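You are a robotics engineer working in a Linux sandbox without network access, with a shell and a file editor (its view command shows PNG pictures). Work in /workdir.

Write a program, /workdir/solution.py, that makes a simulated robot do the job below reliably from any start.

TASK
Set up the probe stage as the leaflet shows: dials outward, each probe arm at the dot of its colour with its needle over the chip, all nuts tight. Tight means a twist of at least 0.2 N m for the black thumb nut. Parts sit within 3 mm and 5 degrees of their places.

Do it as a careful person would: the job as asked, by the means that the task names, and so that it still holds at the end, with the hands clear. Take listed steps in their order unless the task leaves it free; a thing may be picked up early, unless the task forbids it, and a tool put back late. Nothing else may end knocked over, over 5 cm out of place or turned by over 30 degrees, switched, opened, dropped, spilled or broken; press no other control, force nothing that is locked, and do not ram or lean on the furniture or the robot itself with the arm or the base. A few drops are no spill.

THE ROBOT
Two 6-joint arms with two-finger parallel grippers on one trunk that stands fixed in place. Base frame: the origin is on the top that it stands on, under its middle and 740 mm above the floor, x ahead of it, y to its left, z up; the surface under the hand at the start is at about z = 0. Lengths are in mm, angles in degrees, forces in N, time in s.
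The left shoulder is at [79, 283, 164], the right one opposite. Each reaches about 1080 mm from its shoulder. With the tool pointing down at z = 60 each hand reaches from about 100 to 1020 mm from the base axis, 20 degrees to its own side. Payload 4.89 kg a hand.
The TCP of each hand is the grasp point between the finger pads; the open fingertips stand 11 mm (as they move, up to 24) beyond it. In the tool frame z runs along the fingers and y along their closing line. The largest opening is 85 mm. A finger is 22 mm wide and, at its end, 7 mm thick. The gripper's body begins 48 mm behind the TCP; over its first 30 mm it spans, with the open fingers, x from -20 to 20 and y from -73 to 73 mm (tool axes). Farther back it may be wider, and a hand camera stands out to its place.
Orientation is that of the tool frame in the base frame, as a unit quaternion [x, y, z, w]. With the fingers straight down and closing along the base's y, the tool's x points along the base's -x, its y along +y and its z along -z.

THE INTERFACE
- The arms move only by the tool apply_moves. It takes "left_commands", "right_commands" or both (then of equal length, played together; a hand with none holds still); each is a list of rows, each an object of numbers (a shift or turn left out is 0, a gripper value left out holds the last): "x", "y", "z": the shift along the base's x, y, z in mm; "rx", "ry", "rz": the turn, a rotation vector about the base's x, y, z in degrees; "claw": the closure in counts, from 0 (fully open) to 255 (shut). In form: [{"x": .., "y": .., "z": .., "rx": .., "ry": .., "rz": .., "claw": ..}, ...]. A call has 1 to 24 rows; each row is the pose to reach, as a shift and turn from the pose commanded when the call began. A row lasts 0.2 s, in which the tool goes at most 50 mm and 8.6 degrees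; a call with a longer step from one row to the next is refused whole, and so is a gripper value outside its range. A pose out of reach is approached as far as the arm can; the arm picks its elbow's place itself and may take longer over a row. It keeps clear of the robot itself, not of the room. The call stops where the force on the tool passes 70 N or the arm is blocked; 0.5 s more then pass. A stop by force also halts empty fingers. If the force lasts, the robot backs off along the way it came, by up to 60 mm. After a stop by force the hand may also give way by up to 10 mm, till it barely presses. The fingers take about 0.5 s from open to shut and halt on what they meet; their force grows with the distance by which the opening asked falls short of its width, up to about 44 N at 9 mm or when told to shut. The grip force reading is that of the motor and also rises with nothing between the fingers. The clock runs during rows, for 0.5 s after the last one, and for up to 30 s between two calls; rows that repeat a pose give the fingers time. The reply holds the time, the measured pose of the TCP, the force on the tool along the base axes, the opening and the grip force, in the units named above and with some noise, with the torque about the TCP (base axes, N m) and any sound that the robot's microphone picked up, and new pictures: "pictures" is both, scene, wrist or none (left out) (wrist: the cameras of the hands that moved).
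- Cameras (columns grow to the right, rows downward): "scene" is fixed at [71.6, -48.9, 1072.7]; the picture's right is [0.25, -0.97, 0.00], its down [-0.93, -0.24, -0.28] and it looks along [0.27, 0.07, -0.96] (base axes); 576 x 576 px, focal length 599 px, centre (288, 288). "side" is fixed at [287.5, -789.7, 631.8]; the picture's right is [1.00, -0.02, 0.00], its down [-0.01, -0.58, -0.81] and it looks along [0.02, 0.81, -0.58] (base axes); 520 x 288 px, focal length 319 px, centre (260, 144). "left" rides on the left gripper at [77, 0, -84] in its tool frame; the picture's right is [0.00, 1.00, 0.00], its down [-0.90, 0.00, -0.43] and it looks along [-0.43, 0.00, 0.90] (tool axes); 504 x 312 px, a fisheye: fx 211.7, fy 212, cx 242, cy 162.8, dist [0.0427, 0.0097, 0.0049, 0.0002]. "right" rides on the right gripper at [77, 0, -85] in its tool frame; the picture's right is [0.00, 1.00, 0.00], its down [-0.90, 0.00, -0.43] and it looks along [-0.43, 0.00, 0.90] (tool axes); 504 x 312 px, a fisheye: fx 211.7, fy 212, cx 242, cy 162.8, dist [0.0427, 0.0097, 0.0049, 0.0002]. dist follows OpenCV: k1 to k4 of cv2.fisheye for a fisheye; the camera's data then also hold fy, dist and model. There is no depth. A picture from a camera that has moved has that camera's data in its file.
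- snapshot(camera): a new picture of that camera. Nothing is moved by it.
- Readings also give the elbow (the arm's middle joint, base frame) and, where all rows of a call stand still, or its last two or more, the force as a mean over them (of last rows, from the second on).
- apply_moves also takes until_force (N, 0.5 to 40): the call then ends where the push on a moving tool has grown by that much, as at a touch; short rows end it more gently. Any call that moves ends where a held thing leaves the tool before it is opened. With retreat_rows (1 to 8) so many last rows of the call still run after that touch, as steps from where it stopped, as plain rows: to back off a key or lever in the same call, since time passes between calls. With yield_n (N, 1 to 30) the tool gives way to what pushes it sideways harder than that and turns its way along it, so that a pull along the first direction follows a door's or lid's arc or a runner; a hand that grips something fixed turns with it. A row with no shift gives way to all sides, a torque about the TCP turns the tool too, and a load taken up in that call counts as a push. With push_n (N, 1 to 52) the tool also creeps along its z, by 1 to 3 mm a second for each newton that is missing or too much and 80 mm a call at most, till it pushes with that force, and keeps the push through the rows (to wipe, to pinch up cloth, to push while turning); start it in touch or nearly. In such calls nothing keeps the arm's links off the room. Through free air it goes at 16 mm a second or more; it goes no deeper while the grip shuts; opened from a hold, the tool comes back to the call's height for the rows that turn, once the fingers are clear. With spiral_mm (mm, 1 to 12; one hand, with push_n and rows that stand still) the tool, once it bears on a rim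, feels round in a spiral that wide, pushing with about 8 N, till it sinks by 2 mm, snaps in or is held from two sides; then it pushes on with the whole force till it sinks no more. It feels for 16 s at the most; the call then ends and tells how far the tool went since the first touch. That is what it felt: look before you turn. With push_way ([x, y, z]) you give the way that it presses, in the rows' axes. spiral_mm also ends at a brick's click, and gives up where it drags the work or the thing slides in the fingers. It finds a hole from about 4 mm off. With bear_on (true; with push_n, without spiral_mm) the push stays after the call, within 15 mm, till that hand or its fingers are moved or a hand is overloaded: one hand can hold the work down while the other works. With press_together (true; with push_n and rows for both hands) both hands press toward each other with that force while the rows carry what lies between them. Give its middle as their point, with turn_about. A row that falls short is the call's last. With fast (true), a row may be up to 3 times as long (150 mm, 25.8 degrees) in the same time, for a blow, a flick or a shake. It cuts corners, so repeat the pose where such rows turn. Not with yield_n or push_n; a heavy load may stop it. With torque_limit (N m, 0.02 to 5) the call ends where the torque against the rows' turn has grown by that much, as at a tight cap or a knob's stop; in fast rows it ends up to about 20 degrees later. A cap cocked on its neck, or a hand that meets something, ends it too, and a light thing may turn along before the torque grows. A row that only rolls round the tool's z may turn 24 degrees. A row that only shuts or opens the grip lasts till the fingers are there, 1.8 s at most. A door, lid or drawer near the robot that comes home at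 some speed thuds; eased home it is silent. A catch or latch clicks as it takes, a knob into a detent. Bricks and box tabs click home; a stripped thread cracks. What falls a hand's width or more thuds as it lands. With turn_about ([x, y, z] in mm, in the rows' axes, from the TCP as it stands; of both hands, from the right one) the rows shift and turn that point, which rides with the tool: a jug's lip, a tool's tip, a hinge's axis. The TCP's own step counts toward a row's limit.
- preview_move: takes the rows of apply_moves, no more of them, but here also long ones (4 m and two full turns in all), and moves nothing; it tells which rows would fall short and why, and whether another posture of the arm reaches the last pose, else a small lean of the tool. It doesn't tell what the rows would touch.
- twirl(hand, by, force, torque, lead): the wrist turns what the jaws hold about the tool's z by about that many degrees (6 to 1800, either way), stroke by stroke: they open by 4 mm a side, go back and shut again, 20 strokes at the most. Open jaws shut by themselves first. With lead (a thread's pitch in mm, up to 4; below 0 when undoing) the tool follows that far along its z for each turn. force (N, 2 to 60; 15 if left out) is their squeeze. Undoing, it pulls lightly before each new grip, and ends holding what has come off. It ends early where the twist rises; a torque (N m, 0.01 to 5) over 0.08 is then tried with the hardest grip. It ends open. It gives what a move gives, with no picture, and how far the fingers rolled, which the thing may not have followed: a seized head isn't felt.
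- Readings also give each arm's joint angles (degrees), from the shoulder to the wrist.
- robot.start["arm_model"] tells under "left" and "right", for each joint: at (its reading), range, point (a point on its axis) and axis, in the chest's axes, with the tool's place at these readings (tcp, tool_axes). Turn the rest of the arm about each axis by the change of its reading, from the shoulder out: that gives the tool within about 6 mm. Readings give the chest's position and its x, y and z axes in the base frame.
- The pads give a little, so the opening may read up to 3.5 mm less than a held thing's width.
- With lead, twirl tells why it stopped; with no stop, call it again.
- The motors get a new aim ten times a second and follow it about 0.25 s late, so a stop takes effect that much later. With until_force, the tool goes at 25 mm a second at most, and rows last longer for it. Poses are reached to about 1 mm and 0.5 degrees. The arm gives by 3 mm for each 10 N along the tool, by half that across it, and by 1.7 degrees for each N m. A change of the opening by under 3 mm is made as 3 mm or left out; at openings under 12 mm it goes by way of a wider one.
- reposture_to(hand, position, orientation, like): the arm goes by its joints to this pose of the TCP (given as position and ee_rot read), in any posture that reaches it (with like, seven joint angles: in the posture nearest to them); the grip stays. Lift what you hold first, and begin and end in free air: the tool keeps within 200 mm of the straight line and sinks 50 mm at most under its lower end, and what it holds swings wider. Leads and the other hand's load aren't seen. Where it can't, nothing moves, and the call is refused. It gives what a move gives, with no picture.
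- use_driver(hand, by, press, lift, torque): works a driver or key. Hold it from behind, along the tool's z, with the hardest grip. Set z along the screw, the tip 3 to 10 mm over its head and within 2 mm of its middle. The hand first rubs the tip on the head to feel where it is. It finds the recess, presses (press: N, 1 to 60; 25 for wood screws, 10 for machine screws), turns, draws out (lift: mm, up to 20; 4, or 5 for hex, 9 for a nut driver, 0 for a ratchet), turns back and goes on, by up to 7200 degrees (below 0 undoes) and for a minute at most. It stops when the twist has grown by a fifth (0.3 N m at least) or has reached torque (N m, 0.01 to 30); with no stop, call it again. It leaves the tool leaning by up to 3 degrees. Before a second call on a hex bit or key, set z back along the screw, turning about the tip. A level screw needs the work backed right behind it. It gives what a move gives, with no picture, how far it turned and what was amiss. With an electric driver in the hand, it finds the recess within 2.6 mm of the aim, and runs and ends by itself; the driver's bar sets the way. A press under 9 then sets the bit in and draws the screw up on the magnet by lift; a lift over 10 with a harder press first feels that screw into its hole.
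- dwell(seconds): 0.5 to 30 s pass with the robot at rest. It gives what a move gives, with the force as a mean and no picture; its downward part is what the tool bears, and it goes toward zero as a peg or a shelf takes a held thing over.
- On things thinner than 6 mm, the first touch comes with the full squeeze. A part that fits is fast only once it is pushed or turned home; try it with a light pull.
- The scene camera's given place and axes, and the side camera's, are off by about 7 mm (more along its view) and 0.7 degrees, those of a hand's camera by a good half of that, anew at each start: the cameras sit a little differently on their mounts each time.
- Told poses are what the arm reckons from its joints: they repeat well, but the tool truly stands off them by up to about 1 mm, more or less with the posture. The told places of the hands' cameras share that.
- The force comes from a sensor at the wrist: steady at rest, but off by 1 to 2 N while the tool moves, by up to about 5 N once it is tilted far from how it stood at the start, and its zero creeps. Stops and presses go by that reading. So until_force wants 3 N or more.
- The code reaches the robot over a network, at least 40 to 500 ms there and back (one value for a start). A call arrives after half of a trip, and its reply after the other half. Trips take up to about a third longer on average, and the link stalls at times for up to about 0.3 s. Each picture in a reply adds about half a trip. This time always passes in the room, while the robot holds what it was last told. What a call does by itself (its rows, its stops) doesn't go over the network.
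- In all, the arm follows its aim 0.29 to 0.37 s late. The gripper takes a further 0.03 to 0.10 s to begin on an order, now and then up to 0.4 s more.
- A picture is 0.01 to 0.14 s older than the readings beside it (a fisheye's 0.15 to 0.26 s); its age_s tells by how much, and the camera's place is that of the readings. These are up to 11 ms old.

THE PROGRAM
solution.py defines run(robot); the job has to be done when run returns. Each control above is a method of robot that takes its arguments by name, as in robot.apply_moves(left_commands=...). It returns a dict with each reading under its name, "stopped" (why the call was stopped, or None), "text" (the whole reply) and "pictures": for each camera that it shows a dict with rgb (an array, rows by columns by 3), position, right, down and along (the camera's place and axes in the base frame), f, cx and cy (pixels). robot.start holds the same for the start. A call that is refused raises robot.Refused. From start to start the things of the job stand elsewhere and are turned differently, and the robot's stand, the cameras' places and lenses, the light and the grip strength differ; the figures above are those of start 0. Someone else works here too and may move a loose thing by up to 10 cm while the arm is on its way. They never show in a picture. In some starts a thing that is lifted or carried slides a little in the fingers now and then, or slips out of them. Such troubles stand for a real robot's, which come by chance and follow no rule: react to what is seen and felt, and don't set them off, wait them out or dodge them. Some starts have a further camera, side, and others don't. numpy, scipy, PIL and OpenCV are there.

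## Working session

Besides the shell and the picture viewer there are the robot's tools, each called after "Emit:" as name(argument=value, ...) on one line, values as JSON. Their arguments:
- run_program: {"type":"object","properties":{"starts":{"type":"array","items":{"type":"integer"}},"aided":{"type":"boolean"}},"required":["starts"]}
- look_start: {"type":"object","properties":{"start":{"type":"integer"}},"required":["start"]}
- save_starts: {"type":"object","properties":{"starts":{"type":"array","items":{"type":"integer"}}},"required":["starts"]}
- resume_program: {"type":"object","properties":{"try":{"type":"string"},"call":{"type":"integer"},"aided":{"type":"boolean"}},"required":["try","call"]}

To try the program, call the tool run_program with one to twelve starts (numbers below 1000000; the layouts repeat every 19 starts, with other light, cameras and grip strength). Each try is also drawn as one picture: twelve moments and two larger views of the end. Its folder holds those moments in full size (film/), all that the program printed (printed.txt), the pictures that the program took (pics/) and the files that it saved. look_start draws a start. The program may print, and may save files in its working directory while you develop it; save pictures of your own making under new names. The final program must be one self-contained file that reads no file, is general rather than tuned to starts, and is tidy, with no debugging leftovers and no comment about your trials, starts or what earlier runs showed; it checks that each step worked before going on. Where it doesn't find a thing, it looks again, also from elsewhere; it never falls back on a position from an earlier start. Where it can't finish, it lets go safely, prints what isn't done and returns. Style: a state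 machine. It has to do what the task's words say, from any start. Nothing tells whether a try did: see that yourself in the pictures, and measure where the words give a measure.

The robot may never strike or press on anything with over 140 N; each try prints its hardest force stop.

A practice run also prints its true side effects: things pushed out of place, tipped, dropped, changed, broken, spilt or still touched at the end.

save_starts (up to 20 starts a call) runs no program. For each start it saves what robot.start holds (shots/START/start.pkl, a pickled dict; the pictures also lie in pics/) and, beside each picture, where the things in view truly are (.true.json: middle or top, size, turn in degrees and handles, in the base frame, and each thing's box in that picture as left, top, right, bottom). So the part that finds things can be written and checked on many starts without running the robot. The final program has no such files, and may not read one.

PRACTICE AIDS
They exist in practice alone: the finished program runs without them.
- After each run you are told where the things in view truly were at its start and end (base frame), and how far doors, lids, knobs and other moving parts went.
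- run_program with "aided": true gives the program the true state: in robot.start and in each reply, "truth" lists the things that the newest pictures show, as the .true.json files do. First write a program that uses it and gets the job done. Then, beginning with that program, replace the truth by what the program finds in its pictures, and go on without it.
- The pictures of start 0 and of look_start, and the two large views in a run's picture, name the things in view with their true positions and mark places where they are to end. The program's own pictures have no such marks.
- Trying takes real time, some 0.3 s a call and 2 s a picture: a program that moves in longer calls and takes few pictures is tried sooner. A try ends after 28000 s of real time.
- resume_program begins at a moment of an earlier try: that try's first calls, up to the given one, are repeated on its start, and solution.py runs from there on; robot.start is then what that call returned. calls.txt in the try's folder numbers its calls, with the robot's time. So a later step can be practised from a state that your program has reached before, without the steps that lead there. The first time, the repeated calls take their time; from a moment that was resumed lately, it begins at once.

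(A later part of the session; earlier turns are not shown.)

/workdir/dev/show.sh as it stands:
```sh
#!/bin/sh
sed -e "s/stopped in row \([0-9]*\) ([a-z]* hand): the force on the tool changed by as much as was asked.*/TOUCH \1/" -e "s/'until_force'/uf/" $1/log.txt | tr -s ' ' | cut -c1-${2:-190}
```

```bash
cd /workdir; cat dev/src/55_planning.py; cat dev/harness.py dev/stop_early.py dev/flip_test.py dev/shots.py
```

```text
# --------------------------------------------------------------------------------------
# Planning the grips. A part that lies wrongly is tipped over about the closing line,
# set down and gripped anew, as often as it takes
# --------------------------------------------------------------------------------------

Plan = collections.namedtuple("Plan", "moves arm grip slack")


class Grip:
    """A way to hold a part: the tool's pose in the part's frame and the width between the pads."""

    def __init__(self, T, width, cost):
        self.pose, self.width, self.cost = T, width, cost


def flank_grips(half, is_round):
    """Tool poses in the frame of a gripping zone, with their costs; the pads have to cover enough of it."""
    width, least, ample = 2 * half[1], *((4.0, 8.0) if is_round else (45.0, min(21 * half[2], 280.0)))
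    zone = np.insert((2 * spread(500, 2) - 1) * [half[0], half[2]], 1, 0, axis=1)
    size = 2 * half[2] * (1 if is_round else 2 * half[0])
    for pitch, offset in itertools.product(range(0, 360, 15), (0, -4, 4, -8.5, 8.5) if is_round else (0, -11, 11, -19, 19)):
        R = turn(Y, pitch) @ FINGERS_DOWN
        aside = offset * (R[:, 0] if is_round else X)
        local = (zone - aside) @ R
        covers = []
        for depth in np.arange(local[:, 2].min() + 3.5, local[:, 2].max() + 8, max(half[2] / 5, 1)):
            covers.append(size * np.mean((np.abs(local[:, 0]) < 9.5) & (np.abs(local[:, 2] - depth + 19) < 18)))
            if covers[-1] >= least:
                cost = 25 * max(1 - covers[-1] / ample, 0) + abs(offset)
                for flip in (np.eye(3), turn(Z, 180)):
                    yield pose(aside + (depth - fingertip(width)) * R[:, 2], R @ flip), cost
            if covers[-1] >= ample or (len(covers) > 1 and least <= covers[-1] <= covers[-2]):
                break


@functools.lru_cache(maxsize=None)
def all_grips(kind):
    """The grips for a kind of part, their poses, and the corners of their pads in the part's frame."""
    shapes = {half: list(flank_grips(half, kind.is_round)) for half in {half for _, half in kind.flanks}}
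    grips = [Grip(zone @ T, 2 * half[1], cost) for zone, half in kind.flanks for T, cost in shapes[half]]
    tips = [[(x, y * (g.width / 2 + 7.5), fingertip(g.width)) for x in (-11, 11) for y in (-1, 1)] for g in grips]
    poses = np.array([g.pose for g in grips])
    return grips, poses, np.array(tips) @ poses[:, :3, :3].transpose(0, 2, 1) + poses[:, None, :3, 3]


class Planner:
    """Plans how a part gets into one of its seats; with no seats, how it gets out of the way."""

    STEEPEST, STEEPEST_AT_SEAT, MOST_ROLL = 62.0, 17.0, 40.0
    SLACKS, PATIENCE = (14.0, 8.0), 5000
    PLACES = [(150, y) for y in (0, 80, -80, 160, -160, 240, -240)] + [(70, 230), (70, -230), (130, 320), (130, -320)]

    def __init__(self, cell, part, seats, banned):
        self.cell, self.kind, self.seats, self.banned = cell, part.kind, seats, banned
        self.obstacles = cell.bench.obstacles(without=part) + cell.collars
        self.others = sum((other.solids for other in cell.bench.loose if other is not part), Solids())
        self.ground = cell.bench.ground(without=part)
        self.body = self.kind.pieces[0][0].surface(8.0)
        self.cramps, self.finishes, self.rests = {}, {}, {}
        self.dead_ends, self.patience = collections.Counter(), self.PATIENCE

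    def slack(self, T, grip):
        """How much wider than the part the fingers can open with it at this pose; None if the hand has no room."""
        self.patience -= 1
        tool, with_part = T @ grip.pose, self.obstacles + self.kind.solids.at(T)
        above = [shifted(at, height * Z) for at in (tool, backed(tool, HOVER)) for height in (35, 70)]
        if not (self.obstacles.clears(apply(tool, hand_points(grip.width)[0]), 1.2)
                and all(self.cell.furniture.clears(apply(at, BODY_POINTS), 4) for at in above)):
            return None
        for slack in self.SLACKS:
            pad_points, body_points = hand_points(grip.width + slack)
            if all(self.obstacles.clears(apply(at, pad_points), 1.2) and with_part.clears(apply(at, body_points), 4)
                   for at in (backed(tool, distance) for distance in (0, 14, 30, HOVER))):
                return slack
        return None

    def cramp(self, arm, tool):
        if any(arm is who and np.linalg.norm(difference(tool, T)) < 14 for who, T in self.banned):
            return np.inf
        key = arm.hand, *np.rint(tool[:3, :3] * 30).ravel(), *np.rint(tool[:3, 3] / 12)
        if key not in self.cramps:
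            self.patience -= 1
            self.cramps[key] = arm.cramp([tool, backed(tool, HOVER), shifted(tool, LIFT * Z)])
        return self.cramps[key]

    @staticmethod
    def lean(poses, up, most_roll):
        """For tool poses in the part's frame: how far they lean when this axis is up; infinite if they roll too far."""
        lean = np.degrees(np.arccos(np.clip((-poses[..., :3, 2] * up).sum(axis=-1), -1, 1)))
        return np.where(np.abs((poses[..., :3, 1] * up).sum(axis=-1)) < math.sin(math.radians(most_roll)), lean, np.inf)

    @staticmethod
    def least_moves(up):
        """How many moves it takes at least to seat a part that rests with this axis up."""
        return 1 if up[2] > 0.5 else 2 if up[2] > -0.9 and abs(up[0]) > 0.5 else 3

    def is_last(self, moves):
        return moves == 1 and bool(self.seats)

    def next_ups(self, poses, moves):
        """The part's axes that may point up after the first of so many moves, and the steepest lean for it."""
        if self.is_last(moves):
            return [Z], self.STEEPEST_AT_SEAT
        ups = [up for up in self.kind.ups if self.least_moves(up) < moves or not self.seats]
        if self.kind.is_round:
            across = unit(np.cross(poses[..., :3, 1], Z))
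            ups = [way for up in ups for way in ([up] if up[2] else [across, -across])]
        return ups, self.STEEPEST

    def above_ground(self, T, tips):
        corners = apply(T, tips)
        return (corners[..., 2] > self.ground.under(corners) + 1.2).all(axis=1)

    def next_leans(self, poses, tips, moves):
        """For each grip the least lean with which it can put the part down next; infinite if there is none."""
        (ups, steepest), leans = self.next_ups(poses, moves), []
        for up in ups:
            up = np.broadcast_to(up, (len(poses), 3))
            clear = (self.above_ground(self.seats[0], tips) if self.is_last(moves)
                     else np.einsum("nij,nj->ni", tips, up).min(axis=1) > (up @ self.body.T).min(axis=1) + 1.2)
            lean = self.lean(poses, up, 8)
            leans.append(np.where(clear & (lean < steepest), lean, np.inf))
        return np.min(leans, axis=0)

    def grips(self, T, moves):
        """The arms, grips and slacks that can take the part at this pose, the best first."""
        grips, poses, tips = all_grips(self.kind)
        leans = self.lean(poses, T[2, :3], self.MOST_ROLL)
        usable = np.flatnonzero(leans < self.STEEPEST)
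        usable = usable[self.above_ground(T, tips[usable])]
        queue, slacks = [], {}
        for i, next_lean in zip(usable, self.next_leans(poses[usable], tips[usable], moves)):
            cost = grips[i].cost + 0.8 * math.hypot(leans[i], next_lean) + 20 * abs(poses[i, :3, 1] @ T[2, :3])
            for arm in self.cell.arms.values() if next_lean < np.inf else ():
                way = T[:3, 3] - arm.linkage.base
                reach = 0.02 * (np.linalg.norm(way) + angle(T[:3, :3] @ -poses[i, :3, 0], way))
                queue.append((cost + reach + 2 * (arm is not self.cell.active), 0, i, arm.hand))
        heapq.heapify(queue)
        while queue and queue[0][0] < np.inf and self.patience > 0:
            cost, checks, i, hand = heapq.heappop(queue)
            arm, grip = self.cell.arms[hand], grips[i]
            if checks == 0:
                heapq.heappush(queue, (cost + self.cramp(arm, T @ grip.pose), 1, i, hand))
            elif checks == 1:
                slacks[i] = slacks[i] if i in slacks else self.slack(T, grip)
                if slacks[i] is not None:
                    heapq.heappush(queue, (cost + self.SLACKS[0] - slacks[i], 2, i, hand))
            else:
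                yield arm, grip, slacks[i]

    def resting_poses(self, up):
        """Free places on the board for the part, with this axis up."""
        key = tuple(up.round(2))
        if key not in self.rests:
            self.rests[key] = []
            for place, yaw in itertools.product(self.PLACES, range(0, 360, 30)):
                R = turn(Z, yaw) @ resting_turn(up)
                shift = np.r_[place - (R @ self.kind.centre)[:2], BOARD_TOP - (self.body @ R[2]).min()]
                T = self.cell.bench.board @ pose(shift, R)
                feet = apply(T, self.kind.feet)
                if np.all(self.ground.under(feet) == BOARD_TOP) and self.others.clears(feet, 28):
                    self.rests[key].append(T)
        return self.rests[key]

    def targets(self, arm, grip, T, moves):
        """The poses, with their slacks, where the part can go from T so that it is seated in so many moves."""
        def effort(target):
            spin = heading(target[:3, :3] @ grip.pose[:3, 1]) - heading(T[:3, :3] @ grip.pose[:3, 1])
            return np.linalg.norm(target[:3, 3] - T[:3, 3]) + 1.5 * abs(wrap(spin))

        ups, steepest = self.next_ups(grip.pose, moves)
        ups = sorted((up for up in ups if self.lean(grip.pose, up, 10) < steepest + 8), key=self.least_moves)
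        for up in ups:
            cramped, rest = 0, (round(abs(up[0]) + abs(up[1]) if self.kind.is_round else up[0] + 2 * up[1]), up[2], moves)
            for target in sorted(self.seats if self.is_last(moves) else self.resting_poses(up), key=effort):
                key = target.round(1).tobytes(), moves
                if cramped > 12 or self.dead_ends[rest] > 8 or self.patience <= 0:
                    break
                if not self.finishes.get(key, True) or self.cramp(arm, target @ grip.pose) > (40 if moves == 1 else 6):
                    continue
                slack = self.slack(target, grip)
                cramped += slack is None
                if slack is not None and key not in self.finishes:
                    self.finishes[key] = moves == 1 or self.plan(target, moves - 1, 80 if self.kind.is_round else 20) is not None
                    self.dead_ends[rest] += -np.inf if self.finishes[key] else 1
                if slack is not None and self.finishes[key]:
                    yield target, slack

    def plan(self, T, moves, most_grips=None):
        """The arm, grip and slack with which the first of so many moves begins, or None."""
        for arm, grip, slack in itertools.islice(self.grips(T, moves), most_grips):
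            if next(self.targets(arm, grip, T, moves), None):
                return arm, grip, slack
        return None

    def shortest_plan(self, T):
        """The fewest moves that will do and how they begin, or None."""
        for moves in range(1, 5 if self.seats else 2):
            self.patience = self.PATIENCE
            plan = self.plan(T, moves)
            if plan:
                return Plan(moves, *plan)
        return None

    def destinations(self, arm, grip, T, least_moves):
        """For a part in the hand: whether a target is a seat, the target and its slack, the best first."""
        for moves in range(least_moves, 5 if self.seats else 2):
            self.patience = self.PATIENCE
            for target, slack in itertools.islice(self.targets(arm, grip, T, moves), 6):
                yield self.is_last(moves), target, slack

    def slides(self, T):
        """The shifts by which the part can slide without meeting anything, those into the open first."""
        centre, cloud = apply(T, self.kind.centre), apply(T, self.kind.cloud)
        free = [shift for shift in circle(np.zeros(3), 60, 24)
                if all(self.obstacles.clears(cloud + share * shift + 4 * Z, 1) for share in np.linspace(0.2, 1.1, 7))
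                and self.cell.elbow_room(centre + shift) > min(self.cell.elbow_room(centre) + 15, 90)]
        return sorted(free, key=lambda shift: -self.cell.elbow_room(centre + shift))

    def top_spots(self, T):
        """Places on the part's top where a fingertip can rest."""
        body, centre = self.kind.pieces[0][0].at(T), apply(T, self.kind.centre)
        eye = centre + 1e4 * Z
        rays = unit(centre + level_grid(-20, 21, -20, 21, 0, 5).reshape(-1, 3) - eye)
        depths, is_inside = body.depths(eye, rays), np.isfinite(body.grown(-3).depths(eye, rays))
        return eye + rays[is_inside] * depths[is_inside, None]

    def drags(self, T):
        """The arms, tool poses with the shut fingertips on the part, and shifts that slide it; the best first."""
        shifts, options = self.slides(T), []
        points = np.vstack(hand_points(0.0))
        for spot, yaw, pitch, spin in itertools.product(self.top_spots(T), range(0, 360, 30), (12, 35, 55), (0, 90, 180, 270)):
            tool = tool_pose(spot, yaw, pitch) @ pose(R=turn(Z, spin))
            tool = tool @ pose(np.sign(tool[2, :3].round(3)) * [11, 7.5, fingertip(0)])
            if self.cell.furniture.clears(apply(tool, points), 2):
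                cost = 0.8 * np.linalg.norm((spot - apply(T, self.kind.centre))[:2]) + 0.1 * pitch
                options += [(cost + arm.cramp([tool]), arm, tool) for arm in self.cell.arms.values()]
        for cost, arm, tool in sorted(options, key=lambda option: option[0])[:200]:
            for shift in shifts if cost < np.inf else ():
                way = [backed(shifted(tool, 12 * Z), 30), tool, shifted(tool, shift / 2), shifted(tool, shift)]
                if (all(self.obstacles.clears(apply(at, points), 2) for at in way)
                        and arm.cramp(way + [shifted(way[-1], HOVER * Z)]) < arm.cramp([tool]) + 6):
                    yield arm, tool, shift
                    break



# ---- development harness ----
import pickle, time, traceback, zlib
np.set_printoptions(precision=1, suppress=True, linewidth=200)
_LOG = open('log.txt', 'w'); _SHOTS = []; _J = [None]; _T0 = time.time(); _STATE = ['']; _N = [0]
def log(*a):
    c = _J[0].cell.readings['clock'] if _J[0] else 0
    _print('%6.1f' % c, *a, file=_LOG, flush=True)
_print = print
def fmt(T): return '%s yaw %.1f tilt %.1f' % (T[:3, 3], heading(T[:, 0]), angle(T[:3, 2], Z))
_call = Cell.call
def call(self, name, **kw):
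    stopped = _call(self, name, **kw); r = self.readings
    h = kw.get('hand') or ('left' if 'left_commands' in kw else 'right')
    opts = {k: v for k, v in kw.items() if 'commands' not in k and k != 'hand'}
    rows = kw.get(h + '_commands', [])
    extra = [t[:200] for t in r['text'].split('\n') if not t.startswith(('left_', 'right_', 'chest', 'clock', 'stopped', 'truth')) and 'joints allow' not in t and t]
    if opts or stopped or extra or len(rows) == 1 or VERBOSE:
        log('    ', name[:5], h[0], len(rows), opts, np.array(r[h + '_position']), 'F', np.array(r[h + '_force']), 'o', r[h + '_opening'], (stopped or '')[:200], extra or '')
    return stopped
VERBOSE = False
Cell.call = call
def picture(self):
    o = self.cell.robot.snapshot(camera=self.hand); data = o['pictures'][self.hand]; sp = self.blinds(self.posture(self.pose)); j = _J[0]
    d = dict(data); d['rgb'] = cv2.imencode('.png', np.asarray(data['rgb'], np.uint8))[1]
    _SHOTS.append(dict(tag=_STATE[0], hand=self.hand, data=d, tool=self.pose, opening=self.opening, spheres=sp, truth=o.get('truth'), mount=self.mount,
                       clock=self.cell.readings['clock'], stage=j.bench.stage, board=j.bench.board, loose=[(p.kind.name, p.pose) for p in j.bench.loose],
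                       fitted=[(p.kind.name, p.pose) for p in j.bench.fitted], part=j.part and (j.part.kind.name, j.part.pose),
                       hold=j.hold and (j.hold.kind.name, j.hold.grip.pose, j.hold.planned.pose, j.hold.grip.width), seat=j.seat and (j.seat.kind.name, j.seat.pose)))
    p = Picture(data, self.pose, self.opening, self.mount, sp); p.index = len(_SHOTS) - 1
    return p
Arm.picture = picture
_MID = {CHUCK: (0, 0, 8), CARRIER: (0, 0, 7.5), POSITIONER: (6.5, 0, 17), NUT: (0, 0, 7), **{k: (-27, 0, 4.5) for k in PROBE_ARMS.values()}}
def truth_of(kind, T):
    tr = [t for t in (_SHOTS[-1]['truth'] or []) if kind.name in t['name']]
    if not tr: return ''
    m = apply(T, _MID[kind]); t = min(tr, key=lambda t: np.linalg.norm(m - t['centre']))
    return '| err %s yaw %.0f/%.0f tilt %.0f/%.0f' % (m - t['centre'], heading(T[:, 0]), t['yaw'], angle(T[:3, 2], Z), t['tilt'])
_advance = Job.advance
def advance(self, state):
    _J[0] = self; _STATE[0] = state.name; t = time.process_time()
    log(state.name, self.seat.name if self.seat else self.part.kind.name if self.part else '', '#%d' % len(_SHOTS)) if state is not State.CHOOSE else None
    nxt = _advance(self, state)
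    if state in (State.SURVEY, State.SEARCH):
        log('   missing', {k.name: self.bench.missing(k) for k in Bench.STOCK if self.bench.missing(k)})
        if state is State.SURVEY: log('   ', ' '.join('%s(%.0f,%.0f,t%.0f)' % (p.kind.name[:3], *p.centre[:2], angle(p.pose[:3, 2], Z)) for p in self.bench.loose))
    if time.process_time() - t > 8: log('   cpu %.0f' % (time.process_time() - t))
    if nxt is State.RECOVER: _N[0] += 1
    if STOP(self, state): return State.FINISH
    return nxt
def STOP(job, state): return False
Job.advance = advance
def print(*a): _print(*a); log('!!', *a)
_look = Job.look_closely
def look_closely(self, part, views):
    f = _look(self, part, views)
    log('   seen in', [v.picture.index for v in views], *(('%s sup %.2f share %.2f lead %.0f' % (fmt(f.pose), f.support, f.share, f.lead), truth_of(f.kind, f.pose)) if f else ('nothing',)))
    return f
Job.look_closely = look_closely
_plan = Job.make_plan
def make_plan(self):
    r = _plan(self)
    if r:
        moves, arm, g, sl = r; T = self.part.pose @ g.pose
        log('   plan', moves, arm.hand, 'lean %.0f/%.0f yaw %.0f tip %s cost %.0f slack %.0f' % (angle(T[:3, 2], -Z), angle(g.pose[:3, 2], -Z), lean_and_yaw(T)[1], apply(g.pose, (0, 0, fingertip(g.width))), g.cost, sl))
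    return r
Job.make_plan = make_plan
_sharpen = Search.sharpen
def sharpen(self, T, *a, **k):
    s = _sharpen(self, T, *a, **k); _LAST.append(s); del _LAST[:-40]
    if _STATE[0] in ('GRASP', 'TIGHTEN'): log('   hover #%d shift %s yaw %.1f sup %.2f share %.2f' % (len(_SHOTS) - 1, s.centre - apply(T, self.kind.centre), wrap(heading(s.pose[:, 0]) - heading(T[:, 0])), s.support, s.share), truth_of(self.kind, s.pose))
    return s
_LAST = []
Search.sharpen = sharpen
_measure = Hold.measure
def measure(self, bench):
    del _LAST[:]
    v = _measure(self, bench); tool = self.arm.pose
    s = min(_LAST, key=lambda s: np.abs(s.pose - self.pose).max())
    a, b = inverse(self.planned.pose), inverse(self.grip.pose)
    log('   in hand #%d fit %d shift %s turn %s sup %.2f' % (len(_SHOTS) - 1, _LAST.index(s), apply(b, self.kind.centre) - apply(a, self.kind.centre), turn_vector(b[:3, :3] @ a[:3, :3].T), s.support), truth_of(self.kind, self.pose))
    return v
Hold.measure = measure
_fit_pose = fit_pose
def fit_pose(pictures, model, T, *a):
    r = _fit_pose(pictures, model, T, *a)
    if _STATE[0] != 'LOCATE': log('   stage', r[0][:3, 3], 'd', difference(T, r[0])[[0, 1, 5]], 'sup %.2f' % r[1])
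    return r
_calibrate = calibrate
def calibrate(*a):
    r = _calibrate(*a); log('   mount', r[0], 'stage', fmt(r[1]), 'sup %.2f' % r[2]); return r
_lower = Hold.lower
def lower(self, T, *a):
    _lower(self, T, *a); log('   lowered: off', (self.pose - T)[:3, 3], 'yaw %.1f' % wrap(heading(self.pose[:, 0]) - heading(T[:, 0])), 'target', T[:3, 3])
Hold.lower = lower
_misfit = Seat.misfit
def misfit(self, *a):
    r = _misfit(self, *a)
    if _STATE[0] != 'INSPECT': log('   misfit', np.array(r))
    return r
Seat.misfit = misfit
_allows = Arm.allows
def allows(self, way):
    r = _allows(self, way)
    if not r:
        picked = sorted(set(np.linspace(0, len(way) - 1, 24).round().astype(int)))
        try: t = self.cell.robot.preview_move(**self.rows([way[i] for i in picked]))["text"]
        except Exception as e: t = str(e)
        log('   preview refused', self.hand, self.pose[:3, 3], way[-1][:3, 3], 'other', self.other.pose[:3, 3], t[:300].replace('\n', ' '))
    return r
Arm.allows = allows
_run = run
def run(robot):
    try: _run(robot)
    except Exception: log(traceback.format_exc()); _print(traceback.format_exc()[-600:])
    pickle.dump(_SHOTS, open('shots.pkl', 'wb')); _print('sim %.0f s, real %.0f s, %d pictures' % (_J[0].cell.readings['clock'], time.time() - _T0, len(_SHOTS)))
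def STOP(job, state): return (job.cell.readings['clock'] > 3200 or _N[0] >= 10) and state in (State.CHOOSE, State.RECOVER)

_TESTS = [[577.8, 328.7, 280.7], [529.2, 362.5, 332.2], [583.6, 317.6, 339.6], [527.2, 192.0, 279.8]]
_T = dict(todo=None, mode=None)
_choose, _mk, _approach = Job.choose, Job.make_plan, Job.approach
def choose(self):
    if not any(np.abs(np.array(self.robot.start['left_position']) - p).max() < 0.6 for p in _TESTS): return _choose(self)
    if _T['todo'] is None: _T['todo'] = [('drag', PROBE_ARMS[YELLOW]), ('drag', NUT), ('drag', POSITIONER), ('fake', NUT), ('fake', CARRIER), ('fake', CHUCK)]
    if _T['mode'] is None:
        if not _T['todo']: return State.FINISH
        _T['mode'], _T['kind'] = _T['todo'].pop(0); log('TEST', _T['mode'], _T['kind'].name); self.setbacks = 0
    kind = _T['kind']; self.seat, self.in_the_way = None, False
    self.open_seats = [s for step in self.steps for s in step if s.kind is kind]
    parts = [p for p in self.bench.loose if p.kind is kind]
    if not parts or self.setbacks > 3: _T['mode'] = None; return State.CHOOSE
    self.part = min(parts, key=lambda p: -min(self.cell.elbow_room(p.centre), 200) + (1000 * p.pose[2, 2] if _T['mode'] == 'real' else -1000 * p.pose[2, 2]))
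    return State.INSPECT
def make_plan(self):
    if _T['mode'] != 'fake': return _mk(self)
    W, true = self.part.kind.twins[0], self.part.pose
    self.part.pose = true @ W
    try: plan = _mk(self)
    finally: self.part.pose = true
    flip = lambda g: Grip(W @ g.pose, g.width, g.cost)
    real = self.planner.destinations
    self.planner.destinations = lambda arm, g, T, m: ((a, t @ W, s) for a, t, s in real(arm, flip(g), T @ W, m) if not a)
    return plan and plan._replace(grip=flip(plan.grip))
def approach(self):
    if _T['mode'] == 'drag':
        _mk(self); before = self.part.centre; ok = self.drag(); log('   dragged', ok, before, '->', self.part.centre); _T['mode'] = 'dragged'; return State.INSPECT
    if _T['mode'] == 'dragged': _T['mode'] = None; return State.CHOOSE
    if _T['mode'] == 'fake' and self.part.pose[2, 2] < -0.7: _T['mode'] = 'real'; log('TEST real')
    if _T['mode'] == 'real' and self.part.pose[2, 2] > 0.7: _T['mode'] = None; log('TEST flipped back'); return State.CHOOSE
    return _approach(self)
Job.choose, Job.make_plan, Job.approach = choose, make_plan, approach
# helpers to re-load harness shots: exec after the solution's source
import pickle, glob
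np.set_printoptions(precision=2, suppress=True, linewidth=200)
KINDS = {k.name: k for k in Bench.STOCK}
def load(run): return pickle.load(open('/workdir/runs/%s/shots.pkl' % run, 'rb'))
def pic(s):
    d = dict(s['data']); d['rgb'] = cv2.imdecode(d['rgb'], 1)
    return Picture(d, s['tool'], s['opening'], s['mount'], s['spheres'])
def view(s): return View(pic(s), bench_of(s))
def bench_of(s):
    b = Bench(); b.stage = s['stage']; b.board = s.get('board', s['stage'])
    b.loose = [Sighting(KINDS[n], T) for n, T in s['loose']]; b.fitted = [Sighting(KINDS[n], T) for n, T in s['fitted']]
    return b
def crop(p, point, r=45, zoom=4, draw=()):
    img = cv2.resize(np.clip(p.image, 0, 255).astype(np.uint8), None, fx=zoom, fy=zoom, interpolation=cv2.INTER_CUBIC)
    for model, T, col in draw:
        pts, tan = model.outline(apply(inverse(T), p.eye[:3, 3]))[:2]
        for a, b in zip(p.project(apply(T, pts - 0.6 * tan)), p.project(apply(T, pts + 0.6 * tan))):
            cv2.line(img, tuple(((a + .5) * zoom).astype(int).tolist()), tuple(((b + .5) * zoom).astype(int).tolist()), col, 1)
    c = (p.project(np.array([point], float))[0] * zoom).astype(int); R = r * zoom
    img = cv2.copyMakeBorder(img, R, R, R, R, cv2.BORDER_CONSTANT); c = np.clip(c, 0, np.array(img.shape[1::-1]) - 2 * R)
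    return img[c[1]:c[1] + 2 * R, c[0]:c[0] + 2 * R]
def sheet(imgs, cols=3, name='/tmp/v.png'):
    imgs = list(imgs); imgs += [np.zeros_like(imgs[0])] * (-len(imgs) % cols)
    cv2.imwrite(name, np.vstack([np.hstack(imgs[i:i + cols]) for i in range(0, len(imgs), cols)])[..., ::-1])
```

```bash
cd /workdir; dev/show.sh runs/016_start7 170 | grep -v "head pan" | grep -n -A14 -E "INSPECT (thumb nut|the thumb)" | grep -v -E "apply|stage \[" | tail -120
```

```text
239: 610.6 INSPECT thumb nut #95
240- 619.5 seen in [95, 96] [ 257.1 -384.8 8.2] yaw 69.9 tilt 0.0 sup 0.75 share 0.88 lead 206 | err [ 0.1 -0.8 0.2] yaw 70/-173 tilt 0/0
241- 619.5 APPROACH thumb nut #97
242- 619.5 plan 1 left lean 0/0 yaw -80 tip [0. 0. 4.] cost 0 slack 14
244- 631.8 GRASP thumb nut #97
245- 631.8 hover #97 shift [ 0.2 1.5 -0. ] yaw 0.0 sup 0.83 share 0.84 | err [0.3 0.6 0.2] yaw 70/-173 tilt 0/0
248- 639.5 CARRY thumb nut #98
249- 639.5 in hand #98 fit 0 shift [-0.4 0.7 0.1] turn [-0. -0.1 0. ] sup 0.83 | err [0.3 0.7 0.4] yaw 70/-173 tilt 0/0
250- 643.1 INSERT the thumb nut at the green dot #99
251- 643.1 in hand #99 fit 0 shift [-0.1 0.4 0.2] turn [-0. 0.2 0. ] sup 0.85 | err [0.3 1.3 0.5] yaw 58/175 tilt 0/0
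--
272: 818.4 INSPECT thumb nut #105
273- 827.9 seen in [105, 106] [256.1 244.6 7.4] yaw -101.7 tilt 0.0 sup 0.82 share 0.92 lead 203 | err [ 0.1 0.6 -0.6] yaw -102/-173 tilt 0/0
274- 827.9 APPROACH thumb nut #107
275- 827.9 plan 1 left lean 0/0 yaw -42 tip [0. 0. 4.] cost 0 slack 14
277- 831.9 GRASP thumb nut #107
278- 831.9 hover #107 shift [ 0.1 -0.2 0. ] yaw -0.0 sup 0.81 share 0.98 | err [ 0.2 0.4 -0.6] yaw -102/-173 tilt 0/0
281- 839.3 CARRY thumb nut #108
282- 839.3 in hand #108 fit 0 shift [-0.6 1.2 -0. ] turn [ 0.1 -1.5 0. ] sup 0.77 | err [ 1.2 -0.6 -1.6] yaw -101/-173 tilt 2/1
283- 843.2 INSERT the thumb nut at the red dot #109
284- 843.2 in hand #109 fit 0 shift [-0.8 0.8 -0.1] turn [ 0.1 -2.4 0. ] sup 0.88 | err [ 0.9 0.2 -1.7] yaw -92/-164 tilt 1/2
--
306:1025.7 INSPECT thumb nut #115
307-1033.2 seen in [115, 116] [172.7 256.3 7.8] yaw -104.9 tilt 0.0 sup 0.84 share 0.89 lead 173 | err [-0.3 0.3 -0.2] yaw -105/-148 tilt 0/0
308-1033.2 APPROACH thumb nut #117
309-1033.2 plan 1 right lean 0/0 yaw 75 tip [0. 0. 4.] cost 0 slack 14
311-1057.2 GRASP thumb nut #117
312-1057.2 hover #117 shift [ 0.2 -1.4 -0. ] yaw -0.0 sup 0.73 share 0.90 | err [-0.1 -1.1 -0.3] yaw -105/-148 tilt 0/0
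315-1064.7 CARRY thumb nut #118
316-1064.7 in hand #118 fit 0 shift [-0.3 -0.8 0. ] turn [-0. -0.4 -0. ] sup 0.75 | err [ 0.7 -0.6 -1.2] yaw -105/-147 tilt 0/0
317-1068.8 INSERT the thumb nut at the yellow dot #119
318-1068.8 in hand #119 fit 0 shift [-0.1 -0.5 0.1] turn [ 0.1 -1.7 0. ] sup 0.73 | err [ 0.4 -0.7 -0.5] yaw -118/-160 tilt 2/0
--
340:1245.7 INSPECT thumb nut #125
341-1257.4 seen in [125, 126] [ 159. -471.8 3.8] yaw 122.0 tilt 34.3 sup 0.62 share 0.82 lead 61 | err [-1. -0.7 -0.4] yaw 122/-71 tilt 34/35
342-1257.4 APPROACH thumb nut #127
343-1257.4 MAKE_ROOM thumb nut #127
347:1274.0 INSPECT thumb nut #127
348-1289.3 seen in [127, 128, 129] nothing
349-1289.3 !! inspect: the thumb nut is no longer there
350-1289.3 RECOVER thumb nut #130
351-1289.3 SEARCH thumb nut #130
352-1297.4 missing {}
353:1297.4 INSPECT thumb nut #132
354-1305.7 seen in [132, 133] [ 157.9 -471.6 1.7] yaw 108.9 tilt 13.8 sup 0.69 share 0.85 lead 133 | err [-0.8 -0.8 -0.5] yaw 109/-68 tilt 14/16
355-1305.7 APPROACH thumb nut #134
356-1305.7 MAKE_ROOM thumb nut #134
360:1327.2 INSPECT thumb nut #134
361-1348.4 seen in [134, 135, 136] nothing
362-1348.4 !! inspect: the thumb nut is no longer there
363-1348.4 RECOVER thumb nut #137
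364-1348.4 SEARCH thumb nut #137
365-1358.5 missing {}
366:1358.5 INSPECT thumb nut #139
367-1368.3 seen in [139, 140] [ 158.4 -471.1 1.5] yaw -159.8 tilt 16.1 sup 0.69 share 0.87 lead 127 | err [-0.5 -0.3 -0.8] yaw -160/-68 tilt 16/16
368-1368.3 APPROACH thumb nut #141
369-1368.3 MAKE_ROOM thumb nut #141
373:1386.1 INSPECT thumb nut #141
374-1407.3 seen in [141, 142, 143] nothing
375-1407.3 !! inspect: the thumb nut is no longer there
376-1407.3 RECOVER thumb nut #144
377-1407.3 SEARCH thumb nut #144
378-1417.3 missing {}
379:1417.3 INSPECT thumb nut #146
380-1427.1 seen in [146, 147] [ 157. -470.3 2.1] yaw 10.0 tilt 15.2 sup 0.65 share 0.92 lead 132 | err [-0.7 -1. -0.2] yaw 10/-68 tilt 15/15
381-1427.1 APPROACH thumb nut #148
382-1427.1 MAKE_ROOM thumb nut #148
386:1445.1 INSPECT thumb nut #148
387-1460.8 seen in [148, 149, 150] nothing
388-1460.8 !! inspect: the thumb nut is no longer there
389-1460.8 RECOVER thumb nut #151
390-1460.8 SEARCH thumb nut #151
391-1469.0 missing {}
392:1469.0 INSPECT thumb nut #153
393-1477.3 seen in [153, 154] [ 155.8 -470.8 1.5] yaw -21.5 tilt 12.6 sup 0.65 share 0.79 lead 124 | err [-0.7 -0.7 -0.7] yaw -22/-69 tilt 13/14
394-1477.3 APPROACH thumb nut #155
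395-1477.3 MAKE_ROOM thumb nut #155
399:1499.1 INSPECT thumb nut #155
400-1515.2 seen in [155, 156, 157] nothing
401-1515.2 !! inspect: the thumb nut is no longer there
402-1515.2 RECOVER thumb nut #158
403-1515.2 SEARCH thumb nut #158
404-1523.3 missing {}
405:1523.3 INSPECT thumb nut #160
406-1534.8 seen in [160, 161] [ 150.3 -467.7 -0.6] yaw 174.7 tilt 3.6 sup 0.65 share 0.86 lead 104 | err [-0.5 -0.1 -0.6] yaw 175/-63 tilt 4/0
407-1534.8 APPROACH thumb nut #162
408-1534.8 MAKE_ROOM thumb nut #162
409-1534.8 !! make_room: there is no way to take the thumb nut
411-1541.7 !! Not done: the thumb nut at the blue dot
```

```bash
cd /workdir; dev/show.sh runs/016_start15 170 | grep -v "head pan" | grep -n -B7 -A3 -E "!!" | grep -v -E "stage \[" | tail -130
```

```text
148- 492.5 seen in [72, 73, 74] [ 228.5 -180.2 55.2] yaw -122.0 tilt 0.0 sup 0.62 share 0.50 lead 90 | err [-1.2 -0.3 -1.3] yaw -122/-122 tilt 0/0
150- 492.5 misfit [ 0.6 -0.6 0. 0.2]
151- 492.5 INSPECT red probe arm #75
152- 508.2 seen in [75, 76] [ 220.2 -339.4 8.3] yaw -124.5 tilt 2.0 sup 0.77 share 0.63 lead 148 | err [-0.6 -0.2 -0.5] yaw -125/-125 tilt 2/1
153- 508.2 APPROACH red probe arm #77
154- 508.2 MAKE_ROOM red probe arm #77
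155: 508.2 !! make_room: there is no way to take the red probe arm
156- 508.2 RECOVER red probe arm #77
157- 508.2 INSPECT yellow probe arm #77
158- 519.6 seen in [77, 78] [ 125.4 -328.6 -0.9] yaw -31.4 tilt 0.0 sup 0.84 share 0.72 lead 103 | err [-1.6 -1.5 -2.4] yaw -31/-32 tilt 0/1
159- 519.6 APPROACH yellow probe arm #79
160- 519.6 MAKE_ROOM yellow probe arm #79
161: 519.6 !! make_room: there is no way to take the yellow probe arm
162- 519.6 RECOVER yellow probe arm #79
163- 519.6 INSPECT blue probe arm #79
164- 531.8 seen in [79, 80] [130.1 77.8 0.2] yaw -104.4 tilt 0.9 sup 0.87 share 0.74 lead 133 | err [-1.2 -0.1 -0.9] yaw -104/-104 tilt 1/1
--
212- 656.8 INSPECT yellow probe arm #98
213- 671.7 seen in [98, 99] [ 125.9 -328.8 -0.9] yaw -32.4 tilt 1.8 sup 0.71 share 0.79 lead 127 | err [-0.8 -1.3 -1.9] yaw -32/-32 tilt 2/1
214- 671.7 APPROACH yellow probe arm #100
215- 671.7 MAKE_ROOM yellow probe arm #100
216- 691.8 apply r 12 {uf: 3} [ 128.8 -312.3 31.6] F [1.2 0.7 2.2] o 0.0 TOUCH 8
217- 697.6 INSPECT yellow probe arm #100
218- 722.8 seen in [100, 101, 102] nothing
219: 722.8 !! inspect: the yellow probe arm is no longer there
220- 722.8 RECOVER yellow probe arm #103
221- 722.8 SEARCH yellow probe arm #103
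222- 729.4 missing {}
223- 729.4 INSPECT yellow probe arm #105
224- 735.8 seen in [105, 106] [ 125.1 -328.6 -0.8] yaw -31.4 tilt 0.0 sup 0.84 share 0.71 lead 98 | err [-0.9 -1.5 -2.2] yaw -31/-32 tilt 0/1
225- 735.8 APPROACH yellow probe arm #107
226- 735.8 MAKE_ROOM yellow probe arm #107
227: 735.8 !! make_room: there is no way to take the yellow probe arm
228- 735.8 RECOVER yellow probe arm #107
229- 735.8 INSPECT yellow probe arm #107
230- 742.0 seen in [107, 108] [ 124.9 -329.2 -1.2] yaw -32.6 tilt 2.2 sup 0.90 share 0.68 lead 79 | err [-0.7 -1.5 -2.2] yaw -33/-32 tilt 2/1
231- 742.0 APPROACH yellow probe arm #109
232- 742.0 MAKE_ROOM yellow probe arm #109
233- 765.3 apply r 12 {uf: 3} [ 128.5 -313.1 31.5] F [1.3 1.4 2. ] o 0.0 TOUCH 6
234- 771.1 INSPECT yellow probe arm #109
235- 795.9 seen in [109, 110, 111] nothing
236: 795.9 !! inspect: the yellow probe arm is no longer there
237- 795.9 RECOVER yellow probe arm #112
238- 795.9 SEARCH yellow probe arm #112
239- 802.5 missing {}
240- 802.5 INSPECT yellow probe arm #114
241- 809.2 seen in [114, 115] [ 125.3 -327.9 -0.3] yaw -31.3 tilt 0.0 sup 0.86 share 0.71 lead 78 | err [-0.8 -0.8 -1.8] yaw -31/-32 tilt 0/1
242- 809.2 APPROACH yellow probe arm #116
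243- 809.2 MAKE_ROOM yellow probe arm #116
244: 809.2 !! make_room: there is no way to take the yellow probe arm
245- 809.2 RECOVER yellow probe arm #116
246- 809.2 INSPECT yellow probe arm #116
247- 816.2 seen in [116, 117] [ 124.9 -328.3 -0.4] yaw -32.9 tilt 2.6 sup 0.89 share 0.69 lead 80 | err [-0.5 -0.6 -1.1] yaw -33/-32 tilt 3/1
--
257- 826.3 preview refused left [430. 286.1 370.1] [ 135.1 -263.4 35.3] other [-262. -645.3 369.5] left hand would fall short: row 22, 23 (row 22: the arm would meet the robo
258- 829.3 preview refused left [430.1 286. 370.2] [ 132.3 -260.6 35.3] other [-262. -645.3 369.5] left hand would fall short: row 22, 23 (row 22: the arm would meet the robo
259- 829.3 preview refused left [430.1 286. 370.2] [ 132.3 -260.6 35.3] other [-262. -645.3 369.5] left hand would fall short: row 22, 23 (row 22: the arm would meet the robo
260- 829.3 preview refused left [430.1 286. 370.2] [ 132.3 -260.6 35.3] other [-262. -645.3 369.5] left hand would fall short: row 22, 23 (row 22: the arm would meet the robo
261- 841.3 apply l 12 {uf: 3} [ 132.2 -319.6 47.4] F [ 1.1 -1.1 -1.3] o 0.0 ["left hand out of reach, approached as far as the arm can: row 1 (row 1: the arm would meet the r
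262- 847.0 INSPECT yellow probe arm #118
263- 857.3 seen in [118, 119, 120] nothing
264: 857.3 !! inspect: the yellow probe arm is no longer there
265- 857.3 RECOVER yellow probe arm #121
266- 857.3 SEARCH yellow probe arm #121
267- 864.4 missing {}
--
276- 881.5 preview refused left [429.2 286. 369.9] [ 135.2 -263.1 35.7] other [-262. -645.3 369.5] left hand would fall short: row 22, 23 (row 22: the arm would meet the robo
277- 881.5 preview refused left [429.2 286. 369.9] [ 135.2 -263.1 35.7] other [-262. -645.3 369.5] left hand would fall short: row 22, 23 (row 22: the arm would meet the robo
278- 881.5 preview refused left [429.2 286. 369.9] [ 135.2 -263.1 35.7] other [-262. -645.3 369.5] left hand would fall short: row 22, 23 (row 22: the arm would meet the robo
279- 881.5 preview refused left [429.2 286. 369.9] [ 135.2 -263.1 35.7] other [-262. -645.3 369.5] left hand would fall short: row 23 (row 23: the arm would meet the robot's 
280- 894.2 apply l 12 {uf: 3} [ 132.3 -320.3 46.7] F [ 1.1 -0.8 -0.6] o 0.0 ["left hand out of reach, approached as far as the arm can: row 1 (row 1: the arm would meet the r
281- 899.9 INSPECT yellow probe arm #125
282- 909.9 seen in [125, 126, 127] nothing
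283: 909.9 !! inspect: the yellow probe arm is no longer there
284: 917.6 !! Not done: the yellow probe arm at the yellow dot, the thumb nut at the red dot, the thumb nut at the yellow dot, the thumb nut at the green dot, the thumb nut a
```

```bash
cd /workdir; dev/show.sh runs/016_start7 260 | grep -v "head pan" | sed -n '343,347p;356,360p;369,373p;382,386p;395,399p'; echo; dev/show.sh runs/016_start15 260 | grep -v "head pan" | sed -n '215,217p;232,234p'; grep -n "head pan" runs/016_start15/log.txt | sed -n 1,3p | cut -c1-300; grep -h "push_n': 3" runs/016_start*/log.txt | cut -c1-330
```

```text
1257.4 MAKE_ROOM thumb nut #127
1260.6 apply r 1 {} [ 199.6 -557.1 87.5] F [ 1.9 0.1 -0.1] o 0.0 
1268.5 apply r 12 {uf: 3} [ 172.7 -479.4 39.5] F [1.6 0.4 0.1] o 0.0 TOUCH 8
1272.2 apply r 15 {'push_n': 3, 'push_way': [0, 0, -1]} [ 172.5 -539.8 31.8] F [2. 1.1 0.1] o 0.0 
1274.0 INSPECT thumb nut #127
1305.7 MAKE_ROOM thumb nut #134
1309.6 apply r 1 {} [ 211.7 -537.7 95.3] F [ 1.7 -0.4 -0.8] o 0.0 
1321.5 apply r 12 {uf: 3} [ 174. -479.1 37.3] F [2.1 0.1 0.2] o 0.0 TOUCH 7
1325.4 apply r 15 {'push_n': 3, 'push_way': [0, 0, -1]} [ 158.3 -537.5 29.2] F [2. 1.1 0.1] o 0.0 
1327.2 INSPECT thumb nut #134
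1368.3 MAKE_ROOM thumb nut #141
1372.0 apply r 1 {} [ 151.9 -567.2 85. ] F [ 2.1 0.7 -0.2] o 0.0 
1380.4 apply r 12 {uf: 3} [ 174.4 -478.9 36.6] F [2. 0.3 0. ] o 0.0 TOUCH 8
1384.3 apply r 15 {'push_n': 3, 'push_way': [0, 0, -1]} [ 158.9 -536.9 29.5] F [ 2.6 0.4 -0.1] o 0.0 
1386.1 INSPECT thumb nut #141
1427.1 MAKE_ROOM thumb nut #148
1431.0 apply r 1 {} [ 150.9 -566.3 84.9] F [ 1.9 0.5 -0.2] o 0.0 
1439.5 apply r 12 {uf: 3} [ 173.5 -478.9 36.2] F [1.8 0.2 0.3] o 0.0 TOUCH 8
1443.3 apply r 15 {'push_n': 3, 'push_way': [0, 0, -1]} [ 173.3 -538.8 29.6] F [ 1.8 0.9 -0.3] o 0.0 
1445.1 INSPECT thumb nut #148
1477.3 MAKE_ROOM thumb nut #155
1481.2 apply r 1 {} [ 209.5 -536.7 95.5] F [ 1.2 0. -0.1] o 0.0 
1493.4 apply r 12 {uf: 3} [ 173.2 -483.7 36. ] F [2.6 0.6 1.1] o 0.0 TOUCH 8
1497.2 apply r 15 {'push_n': 3, 'push_way': [0, 0, -1]} [ 172.3 -543.1 31.6] F [2.3 0.6 0.1] o 0.0 
1499.1 INSPECT thumb nut #155

 671.7 MAKE_ROOM yellow probe arm #100
 691.8 apply r 12 {uf: 3} [ 128.8 -312.3 31.6] F [1.2 0.7 2.2] o 0.0 TOUCH 8
 697.6 INSPECT yellow probe arm #100
 742.0 MAKE_ROOM yellow probe arm #109
 765.3 apply r 12 {uf: 3} [ 128.5 -313.1 31.5] F [1.3 1.4 2. ] o 0.0 TOUCH 6
 771.1 INSPECT yellow probe arm #109
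2:   1.2      apply l 2 {} [551.1 103.2 340. ] F [ 0.1 -0.3 -0.5] o 85.3  ['head pan, tilt: [-8.8, 66.5]']
3:   3.9      apply l 8 {} [289.8  59.6 300.6] F [-0.5  0.1  0.6] o 85.3  ['head pan, tilt: [-8.8, 66.5]']
5:   9.7      apply l 21 {} [ 266.5 -110.6  134.4] F [-0.4 -0.6  0.3] o 85.3  ['head pan, tilt: [-8.8, 66.5]']
 149.7      apply l 15 {'push_n': 3, 'push_way': [0, 0, -1]} [ 173.3 -197.6   48.2] F [-0.7 -1.   0.3] o 0.0  
 198.9      apply r 15 {'push_n': 3, 'push_way': [0, 0, -1]} [372.9 329.7  34.9] F [-0.4  0.2  0.3] o 0.0  
 269.3      apply l 15 {'push_n': 3, 'push_way': [0, 0, -1]} [ 366.1 -247.5   56.7] F [-0.4 -0.8 -0.2] o 0.0  
 695.7      apply r 15 {'push_n': 3, 'push_way': [0, 0, -1]} [ 128.8 -252.    30.3] F [1.5 1.2 2.1] o 0.0  ['head pan, tilt: [-8.8, 66.5]']
 769.2      apply r 15 {'push_n': 3, 'push_way': [0, 0, -1]} [ 128.6 -253.1   30.5] F [1.  1.1 2.2] o 0.0  ['head pan, tilt: [-8.8, 66.5]']
 845.2      apply l 15 {'push_n': 3, 'push_way': [0, 0, -1]} [ 132.5 -259.9   23.2] F [ 0.5 -1.  -0.9] o 0.0  ['head pan, tilt: [-8.8, 66.5]']
 898.0      apply l 15 {'push_n': 3, 'push_way': [0, 0, -1]} [ 132.8 -260.5   25. ] F [ 1.5 -0.5 -1. ] o 0.0  ['head pan, tilt: [-8.8, 66.5]']
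 150.5      apply r 15 {'push_n': 3, 'push_way': [0, 0, -1]} [  86.  -237.1   31.3] F [-3.  -0.7 -0.5] o 0.0  
 236.2      apply r 15 {'push_n': 3, 'push_way': [0, 0, -1]} [325.1 240.8  33.9] F [-0.1  3.   3.2] o 0.0  
 284.2      apply l 15 {'push_n': 3, 'push_way': [0, 0, -1]} [  8.4 203.9  56.5] F [1.  0.3 0.4] o 0.0  
 603.9      apply l 15 {'push_n': 3, 'push_way': [0, 0, -1]} [105.  149.   38.3] F [ 1.3 -1.   2.2] o 0.0  
 131.5      apply l 15 {'push_n': 3, 'push_way': [0, 0, -1]} [  59.2 -191.    38.1] F [0.2 0.1 2.9] o 0.0  
 178.1      apply r 15 {'push_n': 3, 'push_way': [0, 0, -1]} [296.2 254.4  36.2] F [-0.2  0.6  0.2] o 0.0  
 225.4      apply l 15 {'push_n': 3, 'push_way': [0, 0, -1]} [406.2 331.7  65.9] F [-0.7 -0.1  0.1] o 0.0  
 145.5      apply l 15 {'push_n': 3, 'push_way': [0, 0, -1]} [ 127.6 -221.7   37.1] F [ 0.4 -1.6  3.7] o 0.0  
 178.9      apply l 15 {'push_n': 3, 'push_way': [0, 0, -1]} [ 332.8 -408.9   35.1] F [-0.1  0.4 -0.1] o 0.0  
 230.2      apply l 15 {'push_n': 3, 'push_way': [0, 0, -1]} [ 403.8 -348.1   58.3] F [-0.2  0.1  0.1] o 0.0  
 642.2      apply l 15 {'push_n': 3, 'push_way': [0, 0, -1]} [142.9 302.7  40.7] F [0.4 0.4 2.1] o 0.0  
1272.2      apply r 15 {'push_n': 3, 'push_way': [0, 0, -1]} [ 172.5 -539.8   31.8] F [2.  1.1 0.1] o 0.0  
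1325.4      apply r 15 {'push_n': 3, 'push_way': [0, 0, -1]} [ 158.3 -537.5   29.2] F [2.  1.1 0.1] o 0.0  
1384.3      apply r 15 {'push_n': 3, 'push_way': [0, 0, -1]} [ 158.9 -536.9   29.5] F [ 2.6  0.4 -0.1] o 0.0  
1443.3      apply r 15 {'push_n': 3, 'push_way': [0, 0, -1]} [ 173.3 -538.8   29.6] F [ 1.8  0.9 -0.3] o 0.0  
1497.2      apply r 15 {'push_n': 3, 'push_way': [0, 0, -1]} [ 172.3 -543.1   31.6] F [2.3 0.6 0.1] o 0.0  
```

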